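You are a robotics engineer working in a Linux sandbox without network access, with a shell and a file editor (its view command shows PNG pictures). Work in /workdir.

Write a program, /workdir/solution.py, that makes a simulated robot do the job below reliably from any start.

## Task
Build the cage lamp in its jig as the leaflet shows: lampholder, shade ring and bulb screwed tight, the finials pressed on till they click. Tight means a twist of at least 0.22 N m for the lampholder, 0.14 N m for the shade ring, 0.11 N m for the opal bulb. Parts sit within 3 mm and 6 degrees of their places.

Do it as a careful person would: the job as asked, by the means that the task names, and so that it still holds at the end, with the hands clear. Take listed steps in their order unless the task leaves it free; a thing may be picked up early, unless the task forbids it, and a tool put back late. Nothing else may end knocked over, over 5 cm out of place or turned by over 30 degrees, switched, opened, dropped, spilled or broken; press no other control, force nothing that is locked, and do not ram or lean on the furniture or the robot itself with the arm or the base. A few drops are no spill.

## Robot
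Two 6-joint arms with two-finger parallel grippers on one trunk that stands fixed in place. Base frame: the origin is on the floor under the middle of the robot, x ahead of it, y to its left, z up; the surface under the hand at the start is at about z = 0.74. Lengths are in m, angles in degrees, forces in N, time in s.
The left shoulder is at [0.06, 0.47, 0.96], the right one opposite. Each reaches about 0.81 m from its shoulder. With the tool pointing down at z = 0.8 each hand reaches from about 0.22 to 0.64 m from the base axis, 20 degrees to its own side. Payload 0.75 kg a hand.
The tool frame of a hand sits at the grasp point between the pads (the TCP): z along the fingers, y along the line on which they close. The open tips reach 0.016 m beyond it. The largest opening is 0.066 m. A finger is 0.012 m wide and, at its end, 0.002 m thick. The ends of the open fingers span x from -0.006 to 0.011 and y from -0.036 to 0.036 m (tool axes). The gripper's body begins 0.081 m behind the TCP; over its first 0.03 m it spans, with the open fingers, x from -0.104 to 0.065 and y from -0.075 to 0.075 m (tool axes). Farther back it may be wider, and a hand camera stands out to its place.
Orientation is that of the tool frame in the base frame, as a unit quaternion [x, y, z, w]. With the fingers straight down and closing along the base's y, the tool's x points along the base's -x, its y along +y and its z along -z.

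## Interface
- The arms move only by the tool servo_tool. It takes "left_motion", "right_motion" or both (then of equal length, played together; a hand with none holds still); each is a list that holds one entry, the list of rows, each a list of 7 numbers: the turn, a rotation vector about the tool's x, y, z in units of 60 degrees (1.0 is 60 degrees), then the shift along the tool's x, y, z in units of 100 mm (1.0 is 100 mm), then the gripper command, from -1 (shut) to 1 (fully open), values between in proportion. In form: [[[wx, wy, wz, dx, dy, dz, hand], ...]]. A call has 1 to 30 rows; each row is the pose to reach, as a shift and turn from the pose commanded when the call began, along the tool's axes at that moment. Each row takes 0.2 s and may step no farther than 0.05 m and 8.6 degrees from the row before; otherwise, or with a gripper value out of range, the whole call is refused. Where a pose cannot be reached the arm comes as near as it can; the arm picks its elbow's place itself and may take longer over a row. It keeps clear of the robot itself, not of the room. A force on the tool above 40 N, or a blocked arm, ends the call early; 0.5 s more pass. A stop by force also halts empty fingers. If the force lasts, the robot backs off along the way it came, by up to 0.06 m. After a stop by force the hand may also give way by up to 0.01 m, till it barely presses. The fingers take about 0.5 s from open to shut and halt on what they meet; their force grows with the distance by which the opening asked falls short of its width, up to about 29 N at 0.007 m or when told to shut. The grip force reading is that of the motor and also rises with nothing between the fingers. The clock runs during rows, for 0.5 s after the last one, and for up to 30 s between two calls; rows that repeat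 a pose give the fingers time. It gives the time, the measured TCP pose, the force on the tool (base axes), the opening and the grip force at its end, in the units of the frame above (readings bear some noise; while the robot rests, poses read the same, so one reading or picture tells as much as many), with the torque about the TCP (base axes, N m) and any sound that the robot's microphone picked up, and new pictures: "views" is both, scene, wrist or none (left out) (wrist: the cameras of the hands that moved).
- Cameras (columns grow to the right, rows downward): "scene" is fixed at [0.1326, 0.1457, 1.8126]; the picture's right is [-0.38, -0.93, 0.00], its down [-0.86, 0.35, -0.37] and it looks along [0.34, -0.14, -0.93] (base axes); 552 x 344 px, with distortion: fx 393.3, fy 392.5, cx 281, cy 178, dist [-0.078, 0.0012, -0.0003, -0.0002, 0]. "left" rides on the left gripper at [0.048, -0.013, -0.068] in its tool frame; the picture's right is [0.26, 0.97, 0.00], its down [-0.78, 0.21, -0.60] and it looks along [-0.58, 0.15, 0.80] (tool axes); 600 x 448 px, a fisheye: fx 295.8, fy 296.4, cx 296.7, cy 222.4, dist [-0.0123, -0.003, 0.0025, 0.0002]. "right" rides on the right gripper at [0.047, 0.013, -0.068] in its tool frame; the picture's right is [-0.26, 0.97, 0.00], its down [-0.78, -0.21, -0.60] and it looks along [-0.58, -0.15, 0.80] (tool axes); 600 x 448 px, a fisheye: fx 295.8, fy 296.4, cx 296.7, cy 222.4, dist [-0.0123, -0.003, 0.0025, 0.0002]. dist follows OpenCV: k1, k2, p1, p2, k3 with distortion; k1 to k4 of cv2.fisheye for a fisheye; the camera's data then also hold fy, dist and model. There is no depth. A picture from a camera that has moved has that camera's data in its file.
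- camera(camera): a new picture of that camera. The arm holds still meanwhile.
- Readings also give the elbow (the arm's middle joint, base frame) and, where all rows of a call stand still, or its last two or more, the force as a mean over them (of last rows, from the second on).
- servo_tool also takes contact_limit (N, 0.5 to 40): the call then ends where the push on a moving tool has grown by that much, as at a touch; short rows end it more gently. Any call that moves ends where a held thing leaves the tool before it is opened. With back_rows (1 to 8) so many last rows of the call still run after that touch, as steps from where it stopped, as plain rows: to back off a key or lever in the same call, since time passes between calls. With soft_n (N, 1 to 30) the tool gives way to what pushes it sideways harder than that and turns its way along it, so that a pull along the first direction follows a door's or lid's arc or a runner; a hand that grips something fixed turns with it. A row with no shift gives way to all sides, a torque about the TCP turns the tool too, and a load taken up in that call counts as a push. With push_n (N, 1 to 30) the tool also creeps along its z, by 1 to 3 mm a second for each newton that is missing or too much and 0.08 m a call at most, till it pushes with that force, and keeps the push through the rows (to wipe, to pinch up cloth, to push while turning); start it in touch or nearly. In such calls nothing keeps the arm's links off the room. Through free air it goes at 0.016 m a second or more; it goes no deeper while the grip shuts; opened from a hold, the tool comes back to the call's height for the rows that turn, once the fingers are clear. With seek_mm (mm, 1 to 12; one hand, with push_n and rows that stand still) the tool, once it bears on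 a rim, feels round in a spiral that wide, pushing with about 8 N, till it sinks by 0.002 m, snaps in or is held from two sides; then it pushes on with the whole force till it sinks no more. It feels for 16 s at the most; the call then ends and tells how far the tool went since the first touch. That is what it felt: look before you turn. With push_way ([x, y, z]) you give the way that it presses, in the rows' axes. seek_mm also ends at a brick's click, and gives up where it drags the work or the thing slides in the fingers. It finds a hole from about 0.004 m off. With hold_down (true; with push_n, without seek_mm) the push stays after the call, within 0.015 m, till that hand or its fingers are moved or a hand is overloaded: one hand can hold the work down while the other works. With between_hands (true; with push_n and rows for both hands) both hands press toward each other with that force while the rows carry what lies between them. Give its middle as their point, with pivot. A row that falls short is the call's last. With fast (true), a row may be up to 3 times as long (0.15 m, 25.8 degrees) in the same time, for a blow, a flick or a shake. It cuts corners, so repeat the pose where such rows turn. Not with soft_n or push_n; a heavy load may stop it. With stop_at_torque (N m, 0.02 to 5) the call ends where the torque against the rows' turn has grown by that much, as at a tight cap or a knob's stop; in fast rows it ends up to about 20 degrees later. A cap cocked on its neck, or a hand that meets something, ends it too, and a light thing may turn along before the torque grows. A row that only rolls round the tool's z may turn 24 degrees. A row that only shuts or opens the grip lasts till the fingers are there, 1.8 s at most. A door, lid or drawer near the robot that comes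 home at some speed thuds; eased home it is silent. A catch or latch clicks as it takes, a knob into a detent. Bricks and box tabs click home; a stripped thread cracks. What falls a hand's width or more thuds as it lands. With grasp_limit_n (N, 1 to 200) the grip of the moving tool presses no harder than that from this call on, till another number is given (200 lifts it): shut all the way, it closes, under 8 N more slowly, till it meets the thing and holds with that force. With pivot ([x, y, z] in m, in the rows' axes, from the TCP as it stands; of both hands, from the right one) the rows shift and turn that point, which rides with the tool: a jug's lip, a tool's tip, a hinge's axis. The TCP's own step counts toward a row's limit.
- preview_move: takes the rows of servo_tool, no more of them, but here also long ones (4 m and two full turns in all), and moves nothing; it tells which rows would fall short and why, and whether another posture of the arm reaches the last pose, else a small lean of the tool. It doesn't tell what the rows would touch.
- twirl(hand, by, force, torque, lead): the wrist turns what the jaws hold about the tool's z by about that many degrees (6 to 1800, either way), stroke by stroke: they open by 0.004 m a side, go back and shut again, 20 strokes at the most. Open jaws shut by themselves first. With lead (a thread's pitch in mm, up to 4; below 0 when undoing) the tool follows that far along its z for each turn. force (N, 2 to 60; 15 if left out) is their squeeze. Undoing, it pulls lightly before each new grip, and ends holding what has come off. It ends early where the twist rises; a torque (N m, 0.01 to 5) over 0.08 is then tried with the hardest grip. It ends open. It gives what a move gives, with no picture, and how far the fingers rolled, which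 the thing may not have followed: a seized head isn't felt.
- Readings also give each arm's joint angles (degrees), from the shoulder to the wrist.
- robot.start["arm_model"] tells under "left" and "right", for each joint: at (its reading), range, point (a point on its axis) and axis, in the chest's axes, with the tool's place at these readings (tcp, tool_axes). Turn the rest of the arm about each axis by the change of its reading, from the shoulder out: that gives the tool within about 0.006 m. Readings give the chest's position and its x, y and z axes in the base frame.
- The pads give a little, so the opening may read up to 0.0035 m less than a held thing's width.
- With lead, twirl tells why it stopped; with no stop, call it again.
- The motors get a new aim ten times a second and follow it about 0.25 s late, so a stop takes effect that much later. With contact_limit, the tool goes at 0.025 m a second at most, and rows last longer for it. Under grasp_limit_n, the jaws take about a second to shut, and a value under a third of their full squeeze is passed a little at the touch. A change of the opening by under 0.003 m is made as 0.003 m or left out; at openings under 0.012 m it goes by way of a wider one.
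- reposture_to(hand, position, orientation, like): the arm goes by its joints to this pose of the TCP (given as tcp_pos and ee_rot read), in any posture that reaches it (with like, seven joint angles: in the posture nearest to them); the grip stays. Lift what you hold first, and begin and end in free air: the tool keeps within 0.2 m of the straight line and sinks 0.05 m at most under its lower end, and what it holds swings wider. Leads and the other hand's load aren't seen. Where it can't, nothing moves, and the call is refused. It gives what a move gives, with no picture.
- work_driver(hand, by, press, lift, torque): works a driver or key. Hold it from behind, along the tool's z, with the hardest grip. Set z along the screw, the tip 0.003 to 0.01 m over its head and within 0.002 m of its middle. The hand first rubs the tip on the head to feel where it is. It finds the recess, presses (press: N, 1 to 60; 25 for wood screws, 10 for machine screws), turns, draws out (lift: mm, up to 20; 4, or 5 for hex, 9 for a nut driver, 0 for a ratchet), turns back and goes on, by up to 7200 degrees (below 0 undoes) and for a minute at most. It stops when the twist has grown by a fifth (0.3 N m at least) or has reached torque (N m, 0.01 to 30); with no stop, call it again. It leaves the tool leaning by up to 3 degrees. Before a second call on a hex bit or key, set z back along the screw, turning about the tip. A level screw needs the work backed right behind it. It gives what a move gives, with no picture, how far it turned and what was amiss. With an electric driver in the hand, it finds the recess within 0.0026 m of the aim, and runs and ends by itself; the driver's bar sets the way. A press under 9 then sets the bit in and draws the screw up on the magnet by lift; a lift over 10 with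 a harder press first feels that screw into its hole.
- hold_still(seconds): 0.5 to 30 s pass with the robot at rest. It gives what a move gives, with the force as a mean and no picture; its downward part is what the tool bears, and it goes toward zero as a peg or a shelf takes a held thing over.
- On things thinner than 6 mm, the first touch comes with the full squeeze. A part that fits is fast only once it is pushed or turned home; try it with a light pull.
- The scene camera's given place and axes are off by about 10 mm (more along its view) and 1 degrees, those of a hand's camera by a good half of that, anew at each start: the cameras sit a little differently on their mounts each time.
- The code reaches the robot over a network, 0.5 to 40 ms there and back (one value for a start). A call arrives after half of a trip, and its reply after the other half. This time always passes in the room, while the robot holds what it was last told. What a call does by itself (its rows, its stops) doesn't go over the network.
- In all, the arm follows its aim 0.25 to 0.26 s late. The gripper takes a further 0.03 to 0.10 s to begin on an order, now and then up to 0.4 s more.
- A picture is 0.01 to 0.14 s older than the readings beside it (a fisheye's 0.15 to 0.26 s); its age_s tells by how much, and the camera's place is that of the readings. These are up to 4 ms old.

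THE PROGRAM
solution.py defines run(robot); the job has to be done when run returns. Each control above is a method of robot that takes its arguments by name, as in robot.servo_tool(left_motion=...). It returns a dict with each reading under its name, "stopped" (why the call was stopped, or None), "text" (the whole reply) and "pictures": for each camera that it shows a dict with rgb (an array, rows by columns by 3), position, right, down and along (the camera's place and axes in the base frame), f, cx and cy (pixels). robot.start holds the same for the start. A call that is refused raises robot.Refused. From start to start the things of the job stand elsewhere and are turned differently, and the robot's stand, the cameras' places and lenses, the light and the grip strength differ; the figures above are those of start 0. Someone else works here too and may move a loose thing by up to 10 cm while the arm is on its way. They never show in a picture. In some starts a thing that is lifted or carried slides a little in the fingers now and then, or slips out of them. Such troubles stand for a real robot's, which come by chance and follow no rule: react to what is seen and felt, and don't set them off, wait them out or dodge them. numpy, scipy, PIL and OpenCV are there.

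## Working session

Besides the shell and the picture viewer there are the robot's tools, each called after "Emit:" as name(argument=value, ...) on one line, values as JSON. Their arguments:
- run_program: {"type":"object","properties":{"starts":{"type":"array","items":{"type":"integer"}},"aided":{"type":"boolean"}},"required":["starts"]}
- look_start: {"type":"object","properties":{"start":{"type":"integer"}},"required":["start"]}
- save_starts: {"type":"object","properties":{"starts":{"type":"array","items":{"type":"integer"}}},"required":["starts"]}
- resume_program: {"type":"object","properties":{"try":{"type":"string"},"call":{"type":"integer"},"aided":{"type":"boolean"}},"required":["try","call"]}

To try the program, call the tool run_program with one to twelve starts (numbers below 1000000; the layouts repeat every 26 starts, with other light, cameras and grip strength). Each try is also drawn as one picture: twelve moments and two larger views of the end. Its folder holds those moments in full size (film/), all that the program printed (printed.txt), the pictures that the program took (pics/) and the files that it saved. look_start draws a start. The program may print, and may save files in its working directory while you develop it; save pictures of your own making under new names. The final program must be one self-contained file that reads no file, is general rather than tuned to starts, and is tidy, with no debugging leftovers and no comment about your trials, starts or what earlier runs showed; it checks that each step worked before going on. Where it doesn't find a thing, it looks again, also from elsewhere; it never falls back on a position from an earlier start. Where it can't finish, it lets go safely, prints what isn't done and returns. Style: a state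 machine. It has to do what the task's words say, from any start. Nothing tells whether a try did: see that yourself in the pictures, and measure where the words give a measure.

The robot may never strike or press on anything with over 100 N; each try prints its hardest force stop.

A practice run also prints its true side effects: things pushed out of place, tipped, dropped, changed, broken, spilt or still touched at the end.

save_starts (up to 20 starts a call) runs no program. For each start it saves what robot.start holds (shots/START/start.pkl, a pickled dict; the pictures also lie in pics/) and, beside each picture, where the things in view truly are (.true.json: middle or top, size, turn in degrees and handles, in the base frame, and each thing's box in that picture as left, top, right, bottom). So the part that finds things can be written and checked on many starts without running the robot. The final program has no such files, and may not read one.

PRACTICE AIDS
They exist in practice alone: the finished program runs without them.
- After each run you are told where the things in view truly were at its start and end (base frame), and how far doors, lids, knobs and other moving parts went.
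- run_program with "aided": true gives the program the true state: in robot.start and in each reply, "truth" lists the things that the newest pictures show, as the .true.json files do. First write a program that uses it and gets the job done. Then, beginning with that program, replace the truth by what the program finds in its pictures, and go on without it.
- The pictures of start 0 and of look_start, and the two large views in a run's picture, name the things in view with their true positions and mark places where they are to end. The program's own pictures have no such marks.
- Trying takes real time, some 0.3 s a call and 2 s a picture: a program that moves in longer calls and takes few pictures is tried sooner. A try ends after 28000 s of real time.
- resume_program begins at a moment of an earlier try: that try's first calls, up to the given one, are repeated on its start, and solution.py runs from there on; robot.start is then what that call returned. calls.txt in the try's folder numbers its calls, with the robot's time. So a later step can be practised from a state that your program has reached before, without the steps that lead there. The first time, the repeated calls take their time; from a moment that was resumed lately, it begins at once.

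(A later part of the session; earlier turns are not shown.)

```bash
cd /workdir; cat src/a_head.py src/e_arm.py
```

```text
"""Builds the cage lamp in its jig, as a state machine for the two-armed robot."""
from collections import Counter, namedtuple
from contextlib import suppress
from copy import copy
from functools import cache, cached_property
from itertools import product

import cv2
import numpy as np
from scipy.spatial import cKDTree
from scipy.spatial.distance import cdist
from scipy.spatial.transform import Rotation

TABLE = 0.74
UP = np.array([0.0, 0.0, 1.0])
SIDES = {"left": -1.0, "right": 1.0}
CHANCE = np.random.default_rng(0)
rad = np.radians
norm = np.linalg.norm


class Setback(Exception):
    """A step did not come out as it should."""


class Stopped(Setback):
    """A move ended before its last row."""


class Lost(Setback):
    """A part is not where it was thought to be."""


# ---------------------------------------------------------------- geometry

def unit(v):
    return v / np.maximum(norm(v, axis=-1, keepdims=True), 1e-12)


def wrap(angle, period=2 * np.pi):
    return (angle + period / 2) % period - period / 2


def rot(axis, angle):
    """Rotation matrices about the x (0), y (1) or z (2) axis, for one angle or many."""
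    angle = np.asarray(angle, float)
    i, j = (axis + 1) % 3, (axis + 2) % 3
    m = np.zeros(angle.shape + (3, 3))
    m[..., axis, axis] = 1
    m[..., i, i] = m[..., j, j] = np.cos(angle)
    m[..., j, i] = np.sin(angle)
    m[..., i, j] = -m[..., j, i]
    return m


def turn(rotvec):
    return Rotation.from_rotvec(rotvec).as_matrix()


def rotvec(matrix):
    return Rotation.from_matrix(matrix).as_rotvec()


def pose(place=(0, 0, 0), axes=np.eye(3)):
    """The matrices of one pose or many."""
    t = np.zeros(np.broadcast_shapes(np.shape(place)[:-1], axes.shape[:-2]) + (4, 4))
    t[..., :3, :3], t[..., :3, 3], t[..., 3, 3] = axes, place, 1
    return t


def inverse(t):
    return pose(-t[:3, :3].T @ t[:3, 3], t[:3, :3].T)


def apply(t, points):
    return np.asarray(points, float) @ t[:3, :3].T + t[:3, 3]


def shifted(t, by):
    return pose(t[..., :3, 3] + by, t[..., :3, :3])


def raised(t, height):
    return shifted(t, UP * height)


def backed(t, by):
    return shifted(t, -by * t[..., :3, 2])


def turned(t, vector, about):
    """The pose t after a turn by a rotation vector about a point."""
    r = turn(vector)
    return pose(about + r @ (t[:3, 3] - about), r @ t[:3, :3])


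def between(a, b, share):
    return pose(a[:3, 3] + share * (b[:3, 3] - a[:3, 3]),
                turn(share * rotvec(b[:3, :3] @ a[:3, :3].T)) @ a[:3, :3])


def apart(a, b):
    """Distance and angle between two poses."""
    return norm(a[:3, 3] - b[:3, 3]), norm(rotvec(a[:3, :3] @ b[:3, :3].T))


def heading(v):
    return np.arctan2(v[1], v[0])


def polar(radius, angle, z=0.0):
    radius, angle, z = np.broadcast_arrays(radius, angle, z)
    return np.stack([radius * np.cos(angle), radius * np.sin(angle), z], -1)


def tool_axes(yaw, lean=0.0, roll=0.0):
    """Fingers down and leaning toward yaw, the way that the hand's camera faces."""
    return rot(2, yaw) @ rot(1, -lean) @ np.diag([-1.0, 1.0, -1.0]) @ rot(2, roll)


# -------------------------------------------------------------- kinematics

UPPER_ARM = np.array([0.05955, 0.0, 0.3])
FOREARM = 0.3
HAND = 0.2


def shoulder(side):
    return np.array([0.06, -0.47 * SIDES[side], 0.96])


def chain(side, q):
    """Elbow, wrist, TCP and tool axes for joint angles q (one set or many)."""
    s, q = SIDES[side], np.asarray(q)
    r = rot(2, s * q[..., 0]) @ rot(1, q[..., 1])
    elbow = shoulder(side) + r @ UPPER_ARM
    r = r @ rot(1, q[..., 2])
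    wrist = elbow + FOREARM * r[..., 2]
    r = r @ rot(2, s * q[..., 3]) @ rot(1, q[..., 4]) @ rot(2, s * q[..., 5])
    return elbow, wrist, wrist + HAND * r[..., 2], r


def forward(side, q):
    return pose(*chain(side, q)[2:])


def backward(side, t):
    """Joint angles for tool poses t, elbow up and wrist bent down; NaN beyond reach."""
    s = SIDES[side]
    w = t[..., :3, 3] - HAND * t[..., :3, 2] - shoulder(side)
    upper, crank = norm(UPPER_ARM), np.arctan2(UPPER_ARM[0], UPPER_ARM[2])
    cos = ((w * w).sum(-1) - upper ** 2 - FOREARM ** 2) / (2 * upper * FOREARM)
    bend = np.arccos(np.where(np.abs(cos) <= 1, cos, np.nan))
    swing = np.arctan2(w[..., 1], w[..., 0])
    rise = (np.arctan2(np.hypot(w[..., 0], w[..., 1]), w[..., 2])
            - np.arctan2(FOREARM * np.sin(bend), upper + FOREARM * cos))
    m = np.swapaxes(rot(2, swing) @ rot(1, rise + bend), -1, -2) @ t[..., :3, :3]
    return np.stack([s * swing, rise - crank, bend + crank,
                     s * np.arctan2(m[..., 1, 2], m[..., 0, 2]),
                     np.arccos(np.clip(m[..., 2, 2], -1, 1)),
                     s * np.arctan2(m[..., 2, 1], -m[..., 2, 0])], -1)


# -------------------------------------------------------------------- arms

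LOWEST, HIGHEST = rad([-150, -95, 30, -165, 9, -168]), rad([150, 69.6, 165, 165, 117, 168])
LEVERS = np.array([0.6, 0.6, 0.45, 0.15, 0.25, 0.12])
OPEN, STAND_OFF = 0.066, 0.05


def jacobian(side, q):
    """How the TCP's shift and turn follow from the joints."""
    place, axes = chain(side, q + 1e-6 * np.vstack([np.zeros(6), np.eye(6)]))[2:]
    return np.hstack([place[1:] - place[0], rotvec(axes[1:] @ axes[0].T)]).T / 1e-6


def travel(a, b):
    return norm((a - b) * LEVERS, axis=-1)


def opening_for(width):
    return OPEN if width > 0.045 else width + 0.018


class Arm:
    """Moves one arm. Each joint sticks until its aim leads it by the edge of a friction band,
    so aims are set ahead by that edge while it moves and in the band's middle at rest."""

    STIFFNESS = np.array([43.0, 220.0, 227.0, 60.0, 37.0, 10.0])
    BAND = rad([0.16, 0.72, 0.38, 0.22, 0.25, 0.2])
    ASTRAY = rad([1.3, 2.3, 1.6, 2, 2, 2])

    def __init__(self, cell, side):
        self.cell, self.side = cell, side
        self.linkage = Linkage(side)
        self.middle = rad([0, -1.05, -0.42, 0, 0, 0])
        self.opening, self.load, self.grip, self.held = OPEN, None, None, None
        self.q = self.aim = self.width = self.force = self.torque = None
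        self.troubles = []

    @property
    def tool(self):
        return self.linkage.tool(self.q)

    @property
    def other(self):
        return next(arm for arm in self.cell.arms if arm is not self)

    @property
    def emptied(self):
        """Whether the load has slipped out of the fingers."""
        return bool(self.load) and self.width < 0.4 * self.held

    def spheres(self, q=None, opening=None, loaded=True):
        """The arm, its hand and its load as spheres, in one posture or many."""
        q, link = self.q if q is None else q, self.linkage
        hand = hand_balls(max(self.opening, self.width) if opening is None else opening)
        if self.load and loaded:
            hand = np.vstack([hand, placed(self.grip, self.load.shape.coarse)])
        elbow, wrist, tcp, axes = chain(self.side, q + link.errors[:6])
        shares = np.linspace(0, 1, 8)[:, None]
        centres = np.concatenate([shoulder(self.side) + shares[3:] * (elbow - shoulder(self.side))[..., None, :],
                                  elbow[..., None, :] + shares * (wrist - elbow)[..., None, :],
                                  tcp[..., None, :] + hand[:, :3] @ np.swapaxes(axes, -1, -2)], -2)
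        radii = np.r_[np.full(13, 0.045), hand[:, 3]]
        return np.concatenate([apply(link.foot(), centres), np.broadcast_to(radii[:, None], centres.shape[:-1] + (1,))], -1)

    def strain(self, q):
        """How awkward postures are: infinite out of range, and higher near those that have led to trouble."""
        excess = np.stack([(q[..., 1] - rad(60)) / rad(8), (rad(60) - q[..., 2]) / rad(22), (rad(35) - q[..., 4]) / rad(20)])
        cost = ((np.maximum(excess, 0) ** 2).sum(0) + (q[..., 3] / rad(110)) ** 2 + (q[..., 5] / rad(150)) ** 4
                + sum(1.5 * np.exp(-(travel(q, trouble) / 0.08) ** 2) for trouble in self.troubles))
        return np.where(((q > LOWEST) & (q < HIGHEST)).all(-1), cost, np.inf)

    def joints(self, tools):
        path = self.linkage.joints(np.array(tools))
        if not np.isfinite(path).all():
            raise Setback(f"the {self.side} arm cannot reach a pose")
        return path

    def before(self, tools, share=1.0):
        """Poses in front of grips: drawn back along the fingers, or partly upward where that would straighten the wrist."""
        straight = (self.linkage.joints(backed(tools, STAND_OFF))[..., 4] < rad(16)) & (np.abs(tools[..., 2, 1]) < 0.2)
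        return np.where(straight[..., None, None], raised(backed(tools, 0.015 * share), 0.04 * share), backed(tools, STAND_OFF * share))

    def read(self, reply):
        self.q = backward(self.side, told_pose(reply, self.side))
        self.width = reply[self.side + "_width"]
        self.force, self.torque = (np.array(reply[self.side + key]) for key in ("_ft_force", "_torque"))
        if self.load:
            self.load.place = self.tool @ self.grip

    def led(self, q, steps=0.0):
        """The aims for postures that are reached by the given steps of the joints."""
        burden = rad([0, 0.8, 0, 0, 0, 0]) * np.clip(np.sin(q[..., 1:2]) - 0.33, -0.3, None)
        return q + self.middle - burden + (self.BAND + burden) * np.clip(steps / rad(0.01), -1, 1)

    def take_aim(self):
        """Puts the commanded pose, which no reading tells, at a known place."""
        self.aim = self.led(np.clip(self.q, LOWEST, HIGHEST))
        t = forward(self.side, self.aim)
        with suppress(self.cell.robot.Refused):
            self.cell.call("reposture_to", hand=self.side, position=t[:3, 3].tolist(),
                           orientation=Rotation.from_matrix(t[:3, :3]).as_quat().tolist(),
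                           like=np.insert(np.degrees(self.aim), 2, 0).tolist())

    def halt(self, reason):
        self.take_aim()
        raise Stopped(f"the {self.side} arm {reason}")

    def play(self, aims, **options):
        """Runs through joint aims, one a row."""
        steps = []
        for before, aim in zip([self.aim] + list(aims), aims):
            far, wide = apart(forward(self.side, before), forward(self.side, aim))
            count = int(max(far / 0.047, wide / rad(8.2))) + 1
            steps += list(np.linspace(before, aim, count + 1)[1:])
        for part in np.array_split(np.array(steps), -(-len(steps) // 30)):
            origin = inverse(forward(self.side, self.aim))
            moves = [origin @ forward(self.side, aim) for aim in part]
            rows = [np.r_[rotvec(t[:3, :3]) / rad(60), t[:3, 3] / 0.1, 2 * self.opening / OPEN - 1].tolist() for t in moves]
            reply = self.cell.call("servo_tool", **{self.side + "_motion": [rows]}, **options)
            self.aim = part[-1]
            if self.emptied:
                self.halt(f"lost the {self.load.name}")
            if reply["stopped"]:
                self.halt(reply["stopped"])
            if "out of reach" in reply["text"]:
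                self.troubles.append(self.q)
                self.halt("fell short of a pose")

    def aims_along(self, path, pace):
        """Aims that lead the arm along a path of joint angles at up to pace metres a row."""
        length = np.r_[0, np.cumsum(norm(np.diff(path, axis=0) * [0.55, 0.55, 0.4, 0.25, 0.3, 0.25], axis=1))]
        shares = np.linspace(0, 1, int(1.2 * length[-1] / pace) + 2)
        shares -= 0.5 * np.sin(2 * np.pi * shares) / (2 * np.pi)
        points = np.array([np.interp(shares * length[-1], length, column) for column in np.transpose(path)]).T
        aims = list(self.led(points[1:], np.diff(points, axis=0)))
        return aims + aims[-1:] * 2

    def follow(self, path, pace):
        self.play(self.aims_along(np.vstack([self.q, path]), pace) + [self.led(path[-1])])

    def slide(self, target, pace=0.015):
        """Moves the tool in a straight line. Joints that are nearly right already are left at rest."""
        far, wide = apart(self.tool, target)
        shares = np.linspace(0, 1, int(far / 0.01 + wide / 0.1) + 2)[1:]
        path = self.joints([between(self.tool, target, share) for share in shares])
        self.follow(np.where(np.abs(path - self.q).max(0) * LEVERS < 0.0008, self.q, path), pace)

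    def arrive(self, goal):
        """Checks a move through free air, and shifts the bands' middles by a part of what it fell short."""
        if (np.abs(goal - self.q) > self.ASTRAY).any():
            self.halt("did not get to its goal")
        self.middle = self.middle + np.clip(goal - self.q, -self.BAND, self.BAND) * [0.05, 0.3, 0.2, 0.05, 0.1, 0.05]

    def settle(self, target, point, beside, above):
        """Moves the tool to a pose through free air, until a point that rides with it is that near to its place."""
        for _ in range(4):
            off = apply(self.tool @ inverse(target), point) - point
            if norm(off[:2]) < beside and abs(off[2]) < above and apart(self.tool, target)[1] < rad(1):
                break
            self.slide(target)
            self.arrive(self.joints(target))

    def move_fingers(self, opening):
        self.opening = opening
        for _ in range(2):
            with suppress(Stopped):
                return self.play([self.aim], grasp_limit_n=200)

    def take(self, thing, grip):
        self.load, self.grip, self.held = thing, grip, self.width
        thing.place = self.tool @ grip

    def slack(self):
        """The ways that the load may have swung or slid between the pads."""
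        axes = self.tool[:3, :3]
        return np.hstack([swings(self.load, self.tool[:3, 3], axes, (3, 2, 1.5) if self.load.name == "hoop" else (1.2, 3.5, 1.5)),
                          np.vstack([axes * (0.002, 0.0015, 0.002), np.zeros((3, 3))])])

    def let_go(self, width):
        """Opens the fingers from a thing of that width and draws them back."""
        self.load = None
        self.move_fingers(opening_for(width))
        self.slide(self.before(self.tool), 0.02)

    def bear(self, tools, force, **options):
        """Leads the tool through poses, one a row, while it bears down with a force."""
        path = self.joints(tools)
        push = -force * jacobian(self.side, self.q)[2] / self.STIFFNESS
        self.play(list(self.led(path, np.diff(np.vstack([self.q, path]), axis=0)) + push), **options)

    def press(self, force):
        """Bears straight down with a force beyond the shoulder's friction, and eases off again."""
        push = -force * jacobian(self.side, self.q)[2] / self.STIFFNESS
        self.play([self.led(self.q, share * np.eye(6)[1]) + share * push for share in (0.3, 0.6, 0.8, 1, 1, 1, 1, 0.6, 0.3, 0)])

    def stab(self, tool, point, way, tilt):
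        """Lifts the load off a rim, tips it about a point of it so that its edge toward way dips, sets it
        down a little short, pushes it on along way and rights it."""
        tipped = turned(tool, tilt * np.cross(UP, way), point)
        off = self.joints(raised(self.tool, 0.003 + max((tipped - self.tool)[2, 3], 0)))
        path = self.joints([shifted(t, height * UP + slide * way) for t, height, slide in (
            (tipped, 0.004, -0.0015), (tipped, -0.0015, -0.0015), (tipped, -0.005, 0.001), (tool, -0.006, 0))])
        self.play(self.aims_along([self.q, off, path[0]], 0.007) + self.aims_along(path, 0.004) + [self.led(path[-1])])

    def rock(self, tool, point, way, stroke, tilt):
        """Tips the load about a point so that its edge toward way dips, draws it along way from
        stroke[0] to stroke[1] until that edge meets a wall, and rights it there."""
        def at(slide, share, height=0.0):
            return shifted(turned(tool, share * tilt * np.cross(UP, way), point), slide * way + height * UP)

        self.slide(at(stroke[0], 1, 0.003), 0.01)
        self.bear([at(stroke[0], 1, 0.001), at(stroke[0], 1)] + [at(slide, 1) for slide in np.linspace(*stroke, 7)]
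                  + [at(stroke[1], share) for share in (0.7, 0.4, 0.1, -0.2, -0.2)]
                  + [at(stroke[1] * share, 0, -0.001) for share in (0.6, 0.3, 0)], 3.5)
```

```bash
cd /workdir; cat src/f_plan.py src/g_parts.py
```

```text
# ---------------------------------------------------------------- planning

class Obstacles:
    """A floor, the robot's slab and a set of spheres, to keep other spheres away from."""

    SIGHT = 0.035

    def __init__(self, spheres, floor=TABLE):
        self.floor = floor
        sizes = BEAD * 1.5 ** np.ceil(np.log(np.maximum(spheres[:, 3] / BEAD, 1)) / np.log(1.5) - 0.2)
        self.groups = [(cKDTree(spheres[sizes == size, :3], leafsize=32, balanced_tree=False),
                        spheres[sizes == size, 3].max()) for size in np.unique(sizes)]

    def gaps(self, spheres, headroom=1.0):
        """The room around each sphere; of its height over the floor only one part in headroom counts."""
        centres, radii = spheres[..., :3], spheres[..., 3]
        gaps = np.minimum((centres[..., 2] - self.floor - radii) / headroom, self.SIGHT)
        gaps = np.minimum(gaps, norm(np.maximum(centres[..., ::2] - SLAB, 0), axis=-1) - radii)
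        for tree, size in self.groups:
            reach = radii + size + self.SIGHT
            near = ((centres > tree.mins - reach[..., None]) & (centres < tree.maxes + reach[..., None])).all(-1)
            for batch in (near & (radii < 0.01), near & (radii >= 0.01)):
                if batch.any():
                    found = tree.query(centres[batch], eps=0.05, distance_upper_bound=reach[batch].max())[0]
                    gaps[batch] = np.minimum(gaps[batch], found - size - radii[batch])
        return gaps

    def crowding(self, spheres):
        """A cost for each set of a hand's spheres: infinite if any of them has too little room."""
        radii = spheres[..., 3]
        room = self.gaps(spheres) - 0.0005 - 0.3 * np.minimum(radii, 0.025)
        cost = 2 * (np.clip(1 - room / np.minimum(0.02, 2 * radii), 0, 1) ** 2 * np.where(radii > 0.005, 1, 0.4)).max(-1)
        return np.where(room.min(-1) > 0, cost, np.inf)


def clearance(one, other):
    """The least gap between two sets of spheres."""
    return (cdist(one[:, :3], other[:, :3]) - one[:, 3:] - other[:, 3]).min()


def shortest(lengths):
    """The shortest way from node 0 to node 1."""
    total, after = lengths[:, 1].copy(), np.ones(len(lengths), int)
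    total[1] = 0
    for _ in range(5):
        ways = lengths + total
        better = ways.min(1) < total
        total, after = np.where(better, ways.min(1), total), np.where(better, ways.argmin(1), after)
    path = [0]
    while path[-1] != 1:
        path.append(after[path[-1]])
    return path


def route(arm, goal, obstacles, margin=0.022):
    """A short path of postures to the goal that keeps a margin, less so next to its ends."""
    def gaps(postures):
        return obstacles.gaps(arm.spheres(postures), headroom=3)

    def clear(a, b):
        path = np.linspace(a, b, int(travel(a, b) / 0.012) + 3)[1:-1]
        for part in (path[2::5], np.delete(path, np.s_[2::5], 0)):
            need = np.minimum((spare + 4 * margin * travel(part[:, None], ends)[..., None]).min(1), margin)
            if (gaps(part) < need).any():
                return False
        return True

    ends = np.array([arm.q, goal])
    spare = gaps(ends) - 0.002
    if clear(*ends):
        return ends[1:]
    tools = [arm.linkage.tool(q) for q in ends]
    for count in (30, 200):
        stops = [raised(backed(t, back), height) for t in tools
                 for height, back in ((0.04, 0), (0.09, 0), (0.16, 0), (0.24, 0), (0, 0.06), (0.06, 0.06), (0.12, 0.12))]
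        stops += [shifted(t, by) for t in tools for by in CHANCE.normal([0, 0, 0.06], 0.05, (count // 3, 3))]
        for share in CHANCE.uniform(-0.1, 1.1, count):
            t = shifted(between(*tools, share), CHANCE.normal([-0.04, 0, 0.1], 0.09))
            stops.append(turned(t, CHANCE.normal(0, 0.3, 3), t[:3, 3]))
        nodes = arm.linkage.joints(np.array(stops))
        mixes = nodes[CHANCE.integers(len(nodes), size=(2, count))]
        nodes = np.vstack([nodes, np.hstack([mixes[0, :, :3], ends[CHANCE.integers(2, size=count), 3:]]), mixes.mean(0)])
        nodes = nodes[np.isfinite(arm.strain(nodes))]
        nodes = np.vstack([ends, nodes[gaps(nodes).min(-1) > margin]])
        lengths, passed = travel(nodes[:, None], nodes) + 0.03, set()
        for _ in range(2 * count + 40):
            path = shortest(lengths)
            for i, j in zip(path, path[1:]):
                if (i, j) not in passed and not clear(nodes[i], nodes[j]):
                    lengths[i, j] = lengths[j, i] = 1e3
                    lengths[[i, j]] += 0.02
                    break
                passed.add((i, j))
            else:
                return nodes[path[1:]]
    return None


def viewpoints(arm, points, obstacles, screens, far=0.15, dip=rad(28), beside=()):
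    """Postures from which the arm's camera sees the points past the screens, best first and each
    with its cost. They look from other sides than the views beside."""
    count, centre = 2500, points.mean(0)
    lens = arm.linkage.lens()
    yaws, dips = CHANCE.uniform(-np.pi, np.pi, count), CHANCE.uniform(rad(8), rad(85), count)
    eyes = centre - far * CHANCE.uniform(1, 1.9, (count, 1)) * polar(np.cos(dips), yaws, -np.sin(dips))
    axes = tool_axes(yaws + CHANCE.normal(0, 0.25, count), np.pi / 2 - dips - CHANCE.uniform(0.1, 0.85, count))
    tools = np.concatenate([arm.tool[None], pose(eyes - axes @ lens[:3, 3], axes)])
    postures = np.vstack([arm.q, arm.linkage.joints(tools[1:])])
    cameras = tools @ lens
    sight = centre - cameras[:, :3, 3]
    costs = (0.4 * arm.strain(postures) + 1.2 * np.abs(np.log(norm(sight, axis=1) / far)) + 0.8 * travel(postures, arm.q)
             + 1.5 * (np.arcsin(-unit(sight)[:, 2]) - dip) ** 2 + 2 * (1 - (unit(sight) * cameras[:, :3, 2]).sum(1)))
    costs += 1.2 * np.max([(unit(sight[:, :2]) @ unit((centre - view.eye)[:2])) ** 2 for view in beside], 0, initial=0)
    costs[0] -= 0.3
    order = np.argsort(np.nan_to_num(costs, nan=np.inf))[:min(400, np.isfinite(costs).sum())]
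    order = order[obstacles.gaps(arm.spheres(postures[order], OPEN), headroom=1.5).min(-1) > 0.02][:100]
    for k in order:
        rays = unit(apply(inverse(cameras[k]), points))
        lost = hidden(cameras[k, :3, 3], points, np.vstack([screens, placed(tools[k], fingers(OPEN))]), 0.008)
        costs[k] += 4 * (lost | (rays[:, 2] < 0.55) | (np.abs(rays[:, 1]) > 0.65)).mean()
    return [(costs[k], postures[k]) for k in sorted(order, key=costs.__getitem__)]


class Grips:
    """The ways to hold a kind of thing, as tool poses in its frame: a row for each style,
    and in it a copy for each turn that leaves the thing looking the same."""

    PAD = 0.003
    ANGLES = rad(np.r_[np.arange(-180, 180, 12), np.outer((1, -1), (30, 40, 44, 52, 56)).ravel()])

    def __init__(self, shape, turns, pinches):
        own = cKDTree(shape.beads)
        styles = []
        for point, axis, width, depth, cost in pinches:
            across = unit(np.array(axis, float))
            down = unit(across * across[2] - UP)
            hand = hand_balls(opening_for(width / 1000))
            for angle in self.ANGLES:
                along = turn(across * angle) @ down
                axes = np.c_[np.cross(across, along), across, along]
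                t = pose(np.array(point) / 1000 - axes @ [self.PAD, 0, depth / 1000], axes)
                way_in = np.vstack([placed(backed(t, back), hand) for back in np.linspace(0, STAND_OFF, 6)])
                shut = placed(t, fingers(width / 1000))
                if ((own.query(way_in[:, :3])[0] > BEAD + 1.15 * way_in[:, 3]).all()
                        and (own.query(shut[:, :3])[0] > 0.0005 + shut[:, 3]).all()):
                    styles.append((t, width / 1000, cost))
        poses, self.widths, self.costs = (np.array(column) for column in zip(*styles))
        self.turns = pose(axes=rot(2, 2 * np.pi * np.arange(turns) / turns))
        self.poses = self.turns @ poses[:, None]

    def including(self, hold, width):
        """These grips and one more style."""
        more = copy(self)
        more.poses = np.concatenate([self.poses, [self.turns @ hold]])
        more.widths, more.costs = np.r_[self.widths, width], np.r_[self.costs, 0]
        return more

    def costs_at(self, arm, place, lift, obstacles):
        """What it costs the arm to take the thing from a place or to leave it there, with each grip,
        if the thing has to rise by lift to come free."""
        tools = place @ self.poses
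        stages = [tools, arm.before(tools), raised(tools, lift), arm.before(tools, 0.5)]
        postures = arm.linkage.joints(np.array(stages))
        costs = arm.strain(postures).max(0) + self.costs[:, None] / 2
        costs[(np.ptp(postures, axis=0) > 1.5).any(-1)] = np.inf
        for width in np.unique(self.widths):
            crowding = np.zeros(costs.shape)
            for stage in postures:
                chosen = np.isfinite(costs + crowding) & (self.widths == width)[:, None]
                spheres = arm.spheres(stage[chosen], opening_for(width), loaded=False)
                crowding[chosen] = np.maximum(crowding[chosen], obstacles.crowding(spheres))
            costs += crowding
        return costs
# ------------------------------------------------------------------- parts

def round_pinches(width, *levels, yaws=(0,)):
    """Pinches across a round thing; a level is a height, a depth in the fingers and a cost."""
    return [((0, 0, height), polar(1, rad(yaw)), width, depth, cost) for height, depth, cost in levels for yaw in yaws]


def rib_pinches():
    """Pinches across a rib, the better the nearer to its foot; those with the very tips are for one that lies."""
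    pinches = []
    for piece, share, depth, cost in ((1, 0.5, 5, 0), (2, 0.15, 5, 0.2), (2, 0.45, 5, 0.3), (2, 0.75, 5, 0.5), (3, 0.3, 5, 0.7),
                                      (3, 0.75, 5, 1), (4, 0.6, 5, 1.3), (1, 0.4, 13.5, 2.5), (2, 0.2, 13.5, 2.5)):
        start, end = RIB_PATH[piece:piece + 2]
        for axis, width in ((np.cross(end - start, (0, 1, 0)), 5), (np.array([0, 1, 0]), 4))[:1 if depth > 10 else 2]:
            pinches += [(start + share * (end - start), sign * axis, width, depth, cost) for sign in (1, -1)]
    return pinches


# For each kind of part: how many turns about its axis leave it looking the same, and where it is pinched.
HOLDS = {
    "cord grip": (6, round_pinches(14, (52, 3, 0), (68, 3, 0.6), yaws=(30,))),
    "collar": (24, round_pinches(54, (9, 10, 0), (11, 11, 0.3))),
    "hub": (6, round_pinches(29, (34, 10, 0), (36, 11, 0.5), yaws=(0, 15, 30, 45))),
    "lampholder": (24, round_pinches(38, (38, 4, 0), (28, 6, 0.2))),
    "sleeve": (24, round_pinches(44, (32, 4, 0))),
    "shade ring": (24, round_pinches(54, (7, 12, 0), (9, 12, 0.5))),
    "bulb": (24, round_pinches(51, (75, 2, 0)) + round_pinches(26, (13, 8, 1.5))
             + [((0, 0, 76), (0.95, 0, slant), 51, 7, 1) for slant in (0.31, -0.31)]),
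    "rib": (1, rib_pinches()),
    "hoop": (6, [(polar(76.3, rad(at), 2.5), polar(sign, rad(at)), 9, 8, abs(at - 30) / 40)
                 for at in (20, 30, 40) for sign in (1, -1)]),
    "finial": (24, round_pinches(15, (7, 12, 0), (9, 12.5, 0.5))),
}
RIB_HOMES = [pose((0.0198, 0.165 + 0.05 * k, 0.026), rot(1, rad(2.85))) for k in range(6)]
GRIP_HOME, BULB_HOME = pose((0.105, -0.195, 0.004)), pose((0.105, -0.381, 0.004))
RAISED = [box(-60, 60, -60, 60, 0, 33), box(70, 140, -420, -160, 0, 26), box(-10, 50, 135, 445, 0, 26),
          box(-165, 35, -395, -305, 0, 14)]
NOTHING = np.zeros((0, 4))

# Shares of a thing's outline that the pictures must show: to find it, and to find it again close by.
SURE, LIKELY = 0.5, 0.38


def resting(name, shift):
    """The freedom of a thing that lies loose."""
    if name in ("hoop", "rib", "cord grip", "bulb"):
        return freedom(shift, 2, 5, 0.001)
    return freedom(shift, spin=7)


def seated(thing):
    """The freedom of a part on its seat."""
    if thing.name == "rib":
        return np.hstack([swings(thing, thing.place[:3, 3], thing.place[:3, :3], (1, 1.5, 2.5)), freedom(0.0005, lift=0.001)])
    return freedom(0.001, 1.5, 3, 0.002)


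def symmetry(name):
    return HOLDS[name][0] if name in HOLDS else 1


@cache
def shape_of(name):
    return SHAPES[name]()


@cache
def grips_of(name):
    return Grips(shape_of(name), *HOLDS[name])


class Thing:
    def __init__(self, name, place=None):
        self.name, self.place = name, place
        self.round = symmetry(name) > 6
        self.seat = None

    @property
    def shape(self):
        return shape_of(self.name)

    @property
    def grips(self):
        return grips_of(self.name)

    @property
    def middle(self):
        return apply(self.place, self.shape.middle)

    def spheres(self, place=None):
        beads = apply(self.place if place is None else place, self.shape.beads)
        return np.c_[beads, np.full(len(beads), self.shape.bead)]
```

```bash
cd /workdir; cat src/i_carry.py
```

```text
# ------------------------------------------------------------------ carries

HOVER, LIFT = 0.012, 0.035


def level(millimetres, yaw=0.0, radius=0.0):
    return pose(polar(radius / 1000, yaw, millimetres / 1000), rot(2, yaw))


# The leaflet's steps: the part, the thing that takes it, its poses on that thing (far ones first), and the heights
# over such a pose at which it has to get past a rim.
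ASSEMBLY = {
    "cord grip": ("jig", [level(12)], (21,)),
    "collar": ("cord grip", [level(30)], (68, 55)),
    "hub": ("cord grip", [level(46)], (52, 39)),
    "lampholder": ("cord grip", [level(86)], (12,)),
    "sleeve": ("lampholder", [level(-14)], (70,)),
    "shade ring": ("lampholder", [level(36)], (20,)),
    "bulb": ("lampholder", [level(30)], (26,)),
    "rib": ("hub", [level(26, rad(yaw), 40) for yaw in (30, -30, 90, -90, 150, -150)], (21.4,)),
    "hoop": ("hub", [level(195.2, rad(30))], (14,)),
    "finial": ("rib", [level(175.3, 0, 35.7)], (9.2,)),
}
KIT = Counter({name: 6 if name in ("rib", "finial") else 1 for name in ASSEMBLY})
PEGS, LIGHT = ("cord grip", "bulb", "rib"), ("rib", "hoop", "finial")
PIN = np.array([0.0357, 0, 0.1845])

# The twist given to each thread lies well over what counts as tight, and under that of the thread below it.
Thread = namedtuple("Thread", "twist turns travel")
THREADS = {"lampholder": Thread(0.65, 4.05, 0.006), "shade ring": Thread(0.35, 3.25, 0.0065), "bulb": Thread(0.28, 3, 0.011)}


class Seat:
    """A place for a part: on a base, or with none on the table or in the air."""

    def __init__(self, offset, base=None, rims=(0,)):
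        self.offset, self.base, self.rims = offset, base, np.array(rims) / 1000
        self.entry = self.rims[0]

    @property
    def place(self):
        return self.base.place @ self.offset if self.base else self.offset

    @property
    def axis(self):
        return self.base.place[:3, 2] if self.base else UP


def seats_for(name, fitted):
    """The seats for a kind of part on the things fitted so far that are still empty."""
    base_name, offsets, rims = ASSEMBLY[name]
    return [Seat(offset, base, rims) for base in fitted if base.name == base_name for offset in offsets
            if not any(t.seat and t.seat.base is base and np.array_equal(t.seat.offset, offset) for t in fitted)]


def finished_lamp(jig):
    things = [jig]
    for name in ASSEMBLY:
        things += [Thing(name, seat.place) for seat in seats_for(name, things)]
    return things[1:]


class Carry:
    """An arm takes a thing with a copy of one style of grip and leaves it at a seat with another copy."""

    def __init__(self, cost, arm, thing, grips, style, take, seat, leave):
        self.cost, self.arm, self.thing, self.seat = cost, arm, thing, seat
        self.hold, self.width = grips.poses[style, take], grips.widths[style]
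        self.turn = grips.turns[leave] @ inverse(grips.turns[take])

    @property
    def goal(self):
        return self.seat.place @ self.turn

    @property
    def height(self):
        """How far the thing is over its seat; of the hoop, its highest eye."""
        slant = 0.076 * norm(np.cross(self.thing.place[:3, 2], self.seat.axis)) if self.thing.name == "hoop" else 0
        return (self.thing.place - self.goal)[:3, 3] @ self.seat.axis + slant

    @property
    def offset(self):
        """How far the thing is beside its seat."""
        return norm((self.thing.place - self.goal)[:2, 3])

    @property
    def at_seat(self):
        """Whether the thing is on its way down to a seat on the lamp."""
        return bool(self.seat.base) and self.offset < 0.02 and self.height > -0.02

    def tool(self, height):
        """The pose of the tool at which its load is a height over its seat."""
        return shifted(self.goal @ inverse(self.arm.grip), height * self.seat.axis)

    def mouth(self, rim):
        """Where the thing's lower end meets a rim."""
        return apply(self.goal, (rim + self.thing.shape.bottom) * UP)

    def landmarks(self, ribs=()):
        """Points of the thing and of its base that a view should show, most of them near where the two meet."""
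        points = np.vstack([apply(part.place, part.shape.points) for part in (self.thing, *(ribs or [self.seat.base]))])
        mouths = [apply(rib.place, PIN) for rib in ribs] or [self.mouth(self.seat.entry)]
        order = np.argsort(norm(points[:, None] - mouths, axis=-1).min(1))
        return points[order[np.int32(np.linspace(0, 1, 70, endpoint=False) ** 3 * len(points))]]

    def aim_at_pins(self, ribs):
        """Shifts and turns the hoop's goal so that its eyes, which are long outward, fit the pins best."""
        x, y, _ = apply(inverse(self.goal), [apply(rib.place, PIN) for rib in ribs]).T
        radii, angles = np.hypot(x, y), np.arctan2(y, x)
        slopes = np.vstack([np.c_[-np.sin(angles), np.cos(angles), radii], np.c_[np.cos(angles), np.sin(angles), 0 * radii]])
        x, y, spin = np.linalg.lstsq(slopes, np.r_[wrap(angles, rad(60)) * radii, radii - radii.mean()], rcond=None)[0]
        self.turn = self.turn @ pose((x, y, 0), rot(2, spin))

    def past(self, rim):
        return self.height < rim - 0.003

    def try_rim(self, rim, go, failures):
        """One go at lowering the thing past a rim: straight down at first, then with slanting
        stabs and, where the grip bears it, with rocking."""
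        arm, name, mouth = self.arm, self.thing.name, self.mouth(rim)
        if go == 0 or go == 2 and name in LIGHT:
            if rim == self.seat.entry:
                arm.settle(self.tool(rim + 0.007), mouth, 0.0011, 0.004)
            return arm.slide(self.tool(rim - 0.006), 0.005)
        outward, sign = heading(mouth - shoulder(arm.side)), 1 if name in PEGS else -1
        twist = 0 if self.thing.round or name in LIGHT else rad((0, 2, -2, -2, 2)[go - 1])
        tool = shifted(turned(self.tool(rim), twist * UP, mouth), polar(0.0003 * min(failures, 3), 2.4 * go + failures))
        if go < 3 or name in LIGHT:
            way = polar(1, outward + rad(40) * (-1) ** (go // 2 + failures))
            arm.stab(tool, mouth, way, 0 if name in ("hoop", "finial") else sign * rad(4))
        else:
            stroke = sign * np.array([-0.0025, 0.003 + 0.02 * (mouth[2] - TABLE - 0.033)])
            arm.rock(tool, mouth, polar(1, outward + rad(130 * (go - 3) + 50 * failures)), stroke, rad(4))

    def ease_down(self, step):
        """Lowers the thing toward its seat in steps, for as long as it follows."""
        before = np.inf
        while 0.0015 < self.height < before - 0.004:
            before = self.height
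            self.arm.slide(self.tool(max(before - step, -0.0025)), 0.006)

    def sink_to(self, height):
        """Pushes the thing down, and stirs it where it wedges, until it is felt at that height over its seat."""
        for force in (0, 5, 8, 12):
            if force:
                self.arm.bear(shifted(self.tool(self.height - 0.002), polar(0.003, rad(np.arange(0, 720, 40)))), force)
            self.arm.slide(self.tool(height - 0.004), 0.008)
            if self.height < height + 0.0035:
                return True
        return False

    def withdraw(self):
        """Draws the thing up until it is clear of its seat."""
        for beyond in (0.008, 0.016, 0.028):
            if self.height < self.seat.entry + 0.003:
                self.arm.slide(self.tool(self.seat.entry + beyond), 0.008)


def strokes(costs):
    """For each copy of a grip, how many clockwise steps to further copies stay possible."""
    possible = [np.isfinite(np.roll(costs, k, 1)) for k in range(costs.shape[1] // 2 + 1)]
    return np.cumprod(possible, 0)[1:].sum(0)


def cheapest(plans):
    return min(filter(None, plans), key=lambda carries: carries[0].cost, default=[])


class Carrier:
    """Plans the carries that bring one of some like things to a seat. A held thing starts with the grip that it has.
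    A plan is a list of carries, of which the first bears the whole cost, and it is empty if there is no way."""

    EASY, DETOUR = 2.4, 1.6

    def __init__(self, cell, things):
        self.cell, self.things, self.name, self.grips = cell, things, things[0].name, things[0].grips
        holder = cell.holder
        if holder:
            self.grips = self.grips.including(inverse(holder.grip), holder.held)
            self.takes = {(holder, holder.load): np.full(self.grips.poses.shape[:2], np.inf)}
            self.takes[holder, holder.load][-1, 0] = 0
        else:
            self.takes = {key: costs for thing in things for key, costs in self.take_costs(thing, thing.place).items()}
        self.obstacles = Obstacles(cell.spheres(things if len(things) == 1 else ()))

    def take_costs(self, thing, place):
        obstacles = Obstacles(self.cell.spheres([thing]))
        return {(arm, thing): self.grips.costs_at(arm, place, self.cell.lift_for(thing), obstacles) for arm in self.cell.arms}

    def leave_costs(self, seat):
        leaves = {}
        for arm in self.cell.arms:
            costs = self.grips.costs_at(arm, seat.place, seat.entry + HOVER, self.obstacles)
            if seat.base and self.name in THREADS:
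                steps = strokes(costs)
                costs = np.where(steps >= 2, costs + np.clip(2 - steps / 4, 0, 2), np.inf)
            leaves[arm] = costs + 0.8 * (1 + (seat.place @ self.grips.poses)[..., 2, 2])
        return leaves

    def direct(self, takes, seat, leaves):
        plans = []
        for (arm, thing), costs in takes.items():
            totals = costs.min(1) + leaves[arm].min(1)
            style = totals.argmin()
            if np.isfinite(totals[style]):
                plans.append([Carry(totals[style], arm, thing, self.grips, style, costs[style].argmin(),
                                    seat, leaves[arm][style].argmin())])
        return cheapest(plans)

    def aside(self):
        """Plans that leave the thing resting on free spots of the table: upright, if it stands at all."""
        thing, poses = self.things[0], list(rests(self.name))
        poses = poses[:1] if poses[0][2, 2] == 1 else [pose(axes=rot(2, yaw)) @ rest for rest in poses for yaw in SIXTHS]
        clutter = Obstacles(self.cell.spheres([thing]), 0)
        for spot in self.cell.free_spots(min(thing.shape.radius, 0.06))[:15:3]:
            seats = [Seat(spot @ rest) for rest in poses if clutter.gaps(thing.spheres(spot @ rest)).min() > 0.02]
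            plan = cheapest(self.direct(self.takes, seat, self.leave_costs(seat)) for seat in seats)
            if plan:
                yield plan

    def by_table(self, seat, leaves):
        """A carry to a spot on the table from which the thing can be taken in a better way."""
        for first, in self.aside():
            takes = self.take_costs(first.thing, first.goal)
            then = self.direct(takes, seat, leaves) or self.by_hand(takes, seat, leaves)
            if then:
                first.cost += then[0].cost + self.DETOUR
                return [first]
        return []

    def by_hand(self, takes, seat, leaves):
        """Two carries that meet in the air, where one hand takes the thing from the other."""
        grips, shape = self.grips, self.things[0].shape
        axes = Rotation.random(2500, random_state=CHANCE).as_matrix()
        places = pose(CHANCE.normal([0.3, 0, 1.03], [0.06, 0.12, 0.05], (2500, 3)) - axes @ shape.middle, axes)
        obstacles = Obstacles(self.cell.spheres(self.things))

        def postures(arm, style, turn_, at):
            tools = at @ grips.poses[style, turn_]
            return arm.linkage.joints(np.array([tools, backed(tools, STAND_OFF)]))

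        @cache
        def strains(arm, style, turn_):
            return arm.strain(postures(arm, style, turn_, places)).max(0) + 0.15 * (1 - axes[:, 2, 2])

        @cache
        def hand(style, turn_):
            hold, opening = grips.poses[style, turn_], opening_for(grips.widths[style])
            return np.vstack([placed(backed(hold, back), hand_balls(opening)) for back in (0, STAND_OFF / 2, STAND_OFF)])

        def best_styles(costs, most):
            return [(costs[style].min(), style, costs[style].argmin()) for style in np.argsort(costs.min(1))[:most]
                    if np.isfinite(costs[style].min())]

        pairs = [(first + second + (strains(giver, style, take) + strains(giver.other, next_style, turn_)).min(),
                  first + second + self.DETOUR, giver, thing, (style, take), (next_style, turn_), leave)
                 for (giver, thing), costs in takes.items() for first, style, take in best_styles(costs, 240 // len(takes))
                 for second, next_style, leave in best_styles(leaves[giver.other], 50) for turn_ in range(0, len(grips.turns), 3)]
        for least, cost, giver, thing, one, two, leave in sorted(pairs, key=lambda pair: pair[0])[:1500]:
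            if np.isinf(least) or clearance(hand(*one), hand(*two)) < 0.008:
                continue
            costs = strains(giver, *one) + strains(giver.other, *two)
            for k in np.argsort(costs)[:min(6, np.isfinite(costs).sum())]:
                giving, taking = (arm.spheres(postures(arm, *grip, places[k]), OPEN, loaded=False).reshape(-1, 4)
                                  for arm, grip in ((giver, one), (giver.other, two)))
                if (obstacles.gaps(np.vstack([giving, taking, thing.spheres(places[k])]), headroom=3).min() > 0.03
                        and min(clearance(giving, taking[taking[:, 3] > 0.04]), clearance(taking, giving[giving[:, 3] > 0.04])) > 0.02):
                    return [Carry(cost + costs[k] / 2, giver, thing, grips, *one, Seat(places[k]), one[1]),
                            Carry(0, giver.other, thing, grips, *two, seat, leave)]
        return []

    def plan(self, seat):
        leaves = self.leave_costs(seat)
        plan = self.direct(self.takes, seat, leaves)
        if plan and plan[0].cost < self.EASY:
            return plan
        if self.name in PEGS:
            return cheapest([plan, self.by_hand(self.takes, seat, leaves)]) or self.by_table(seat, leaves)
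        return cheapest([plan, self.by_table(seat, leaves)])


class Turner:
    """Turns a part on its thread, stroke by stroke, with the grip that allows the longest strokes."""

    STEP, FREE = rad(15), 0.1

    def __init__(self, cell, thing, seat, turns):
        self.thing, self.seat, self.thread = thing, seat, THREADS[thing.name]
        grips, obstacles, options = thing.grips, Obstacles(cell.spheres([thing])), []
        for arm in cell.arms:
            costs = grips.costs_at(arm, seat.place, 0, obstacles)
            steps = strokes(np.where(costs < 3.5, costs, np.inf))
            merits = np.minimum(steps, 10) - 0.3 * costs - 3 * grips.costs[:, None] - 8 * (1 + grips.poses[..., 2, 2])
            merits[steps < 2] = -np.inf
            best = np.unravel_index(merits.argmax(), merits.shape)
            options.append((merits[best] + (arm.load is thing), arm, grips.poses[best], grips.widths[best[0]], steps[best]))
        _, self.arm, self.hold, self.width, self.steps = max(options, key=lambda option: option[0])
        self.turns, self.idle, self.twist = turns, [0.15], 0.0

    @property
    def place(self):
        return self.seat.place @ pose(max(1 - self.turns / self.thread.turns, 0) * self.thread.travel * UP)

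    def tool(self, step):
        return self.place @ pose(axes=rot(2, -step * self.STEP)) @ self.hold

    def sweep(self, first, last):
        return [self.tool(step) for step in np.linspace(first, last, int(2 * abs(last - first)) + 2)[1:]]

    def stroke(self):
        """One clockwise stroke: fast while the part runs free, then in small steps while its twist is
        measured against the reading of free strokes. Ends open, and tells whether the part is tight."""
        arm, wanted, step = self.arm, self.thread.twist, 0.0
        arm.move_fingers(0)
        if abs(arm.width - self.width) > 0.007:
            raise Setback(f"the fingers missed the {self.thing.name}")
        before = self.twist
        if before <= self.FREE:
            try:
                arm.bear(self.sweep(0, self.steps), 3, stop_at_torque=0.08)
                step = self.steps
                self.idle.append(arm.torque[2])
            except Stopped:
                off = arm.tool[:3, :3] @ self.tool(0)[:3, :3].T
                step = np.clip(wrap(-heading(off[:, 0]) - 1.5) + 1.5, 0, None) / self.STEP
        while step < self.steps and self.twist < wanted:
            step += max(0.1, (wanted - self.twist) / 1.5)
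            arm.bear([self.tool(step)], 3)
            self.twist = arm.torque[2] - max(np.median(self.idle), 0.1)
        self.turns += step * self.STEP / (2 * np.pi)
        arm.move_fingers(opening_for(self.width))
        tight = self.twist >= wanted or min(before, self.twist) > 0.6 * wanted
        if not tight:
            arm.bear(self.sweep(step, 0), 0)
        return tight
```

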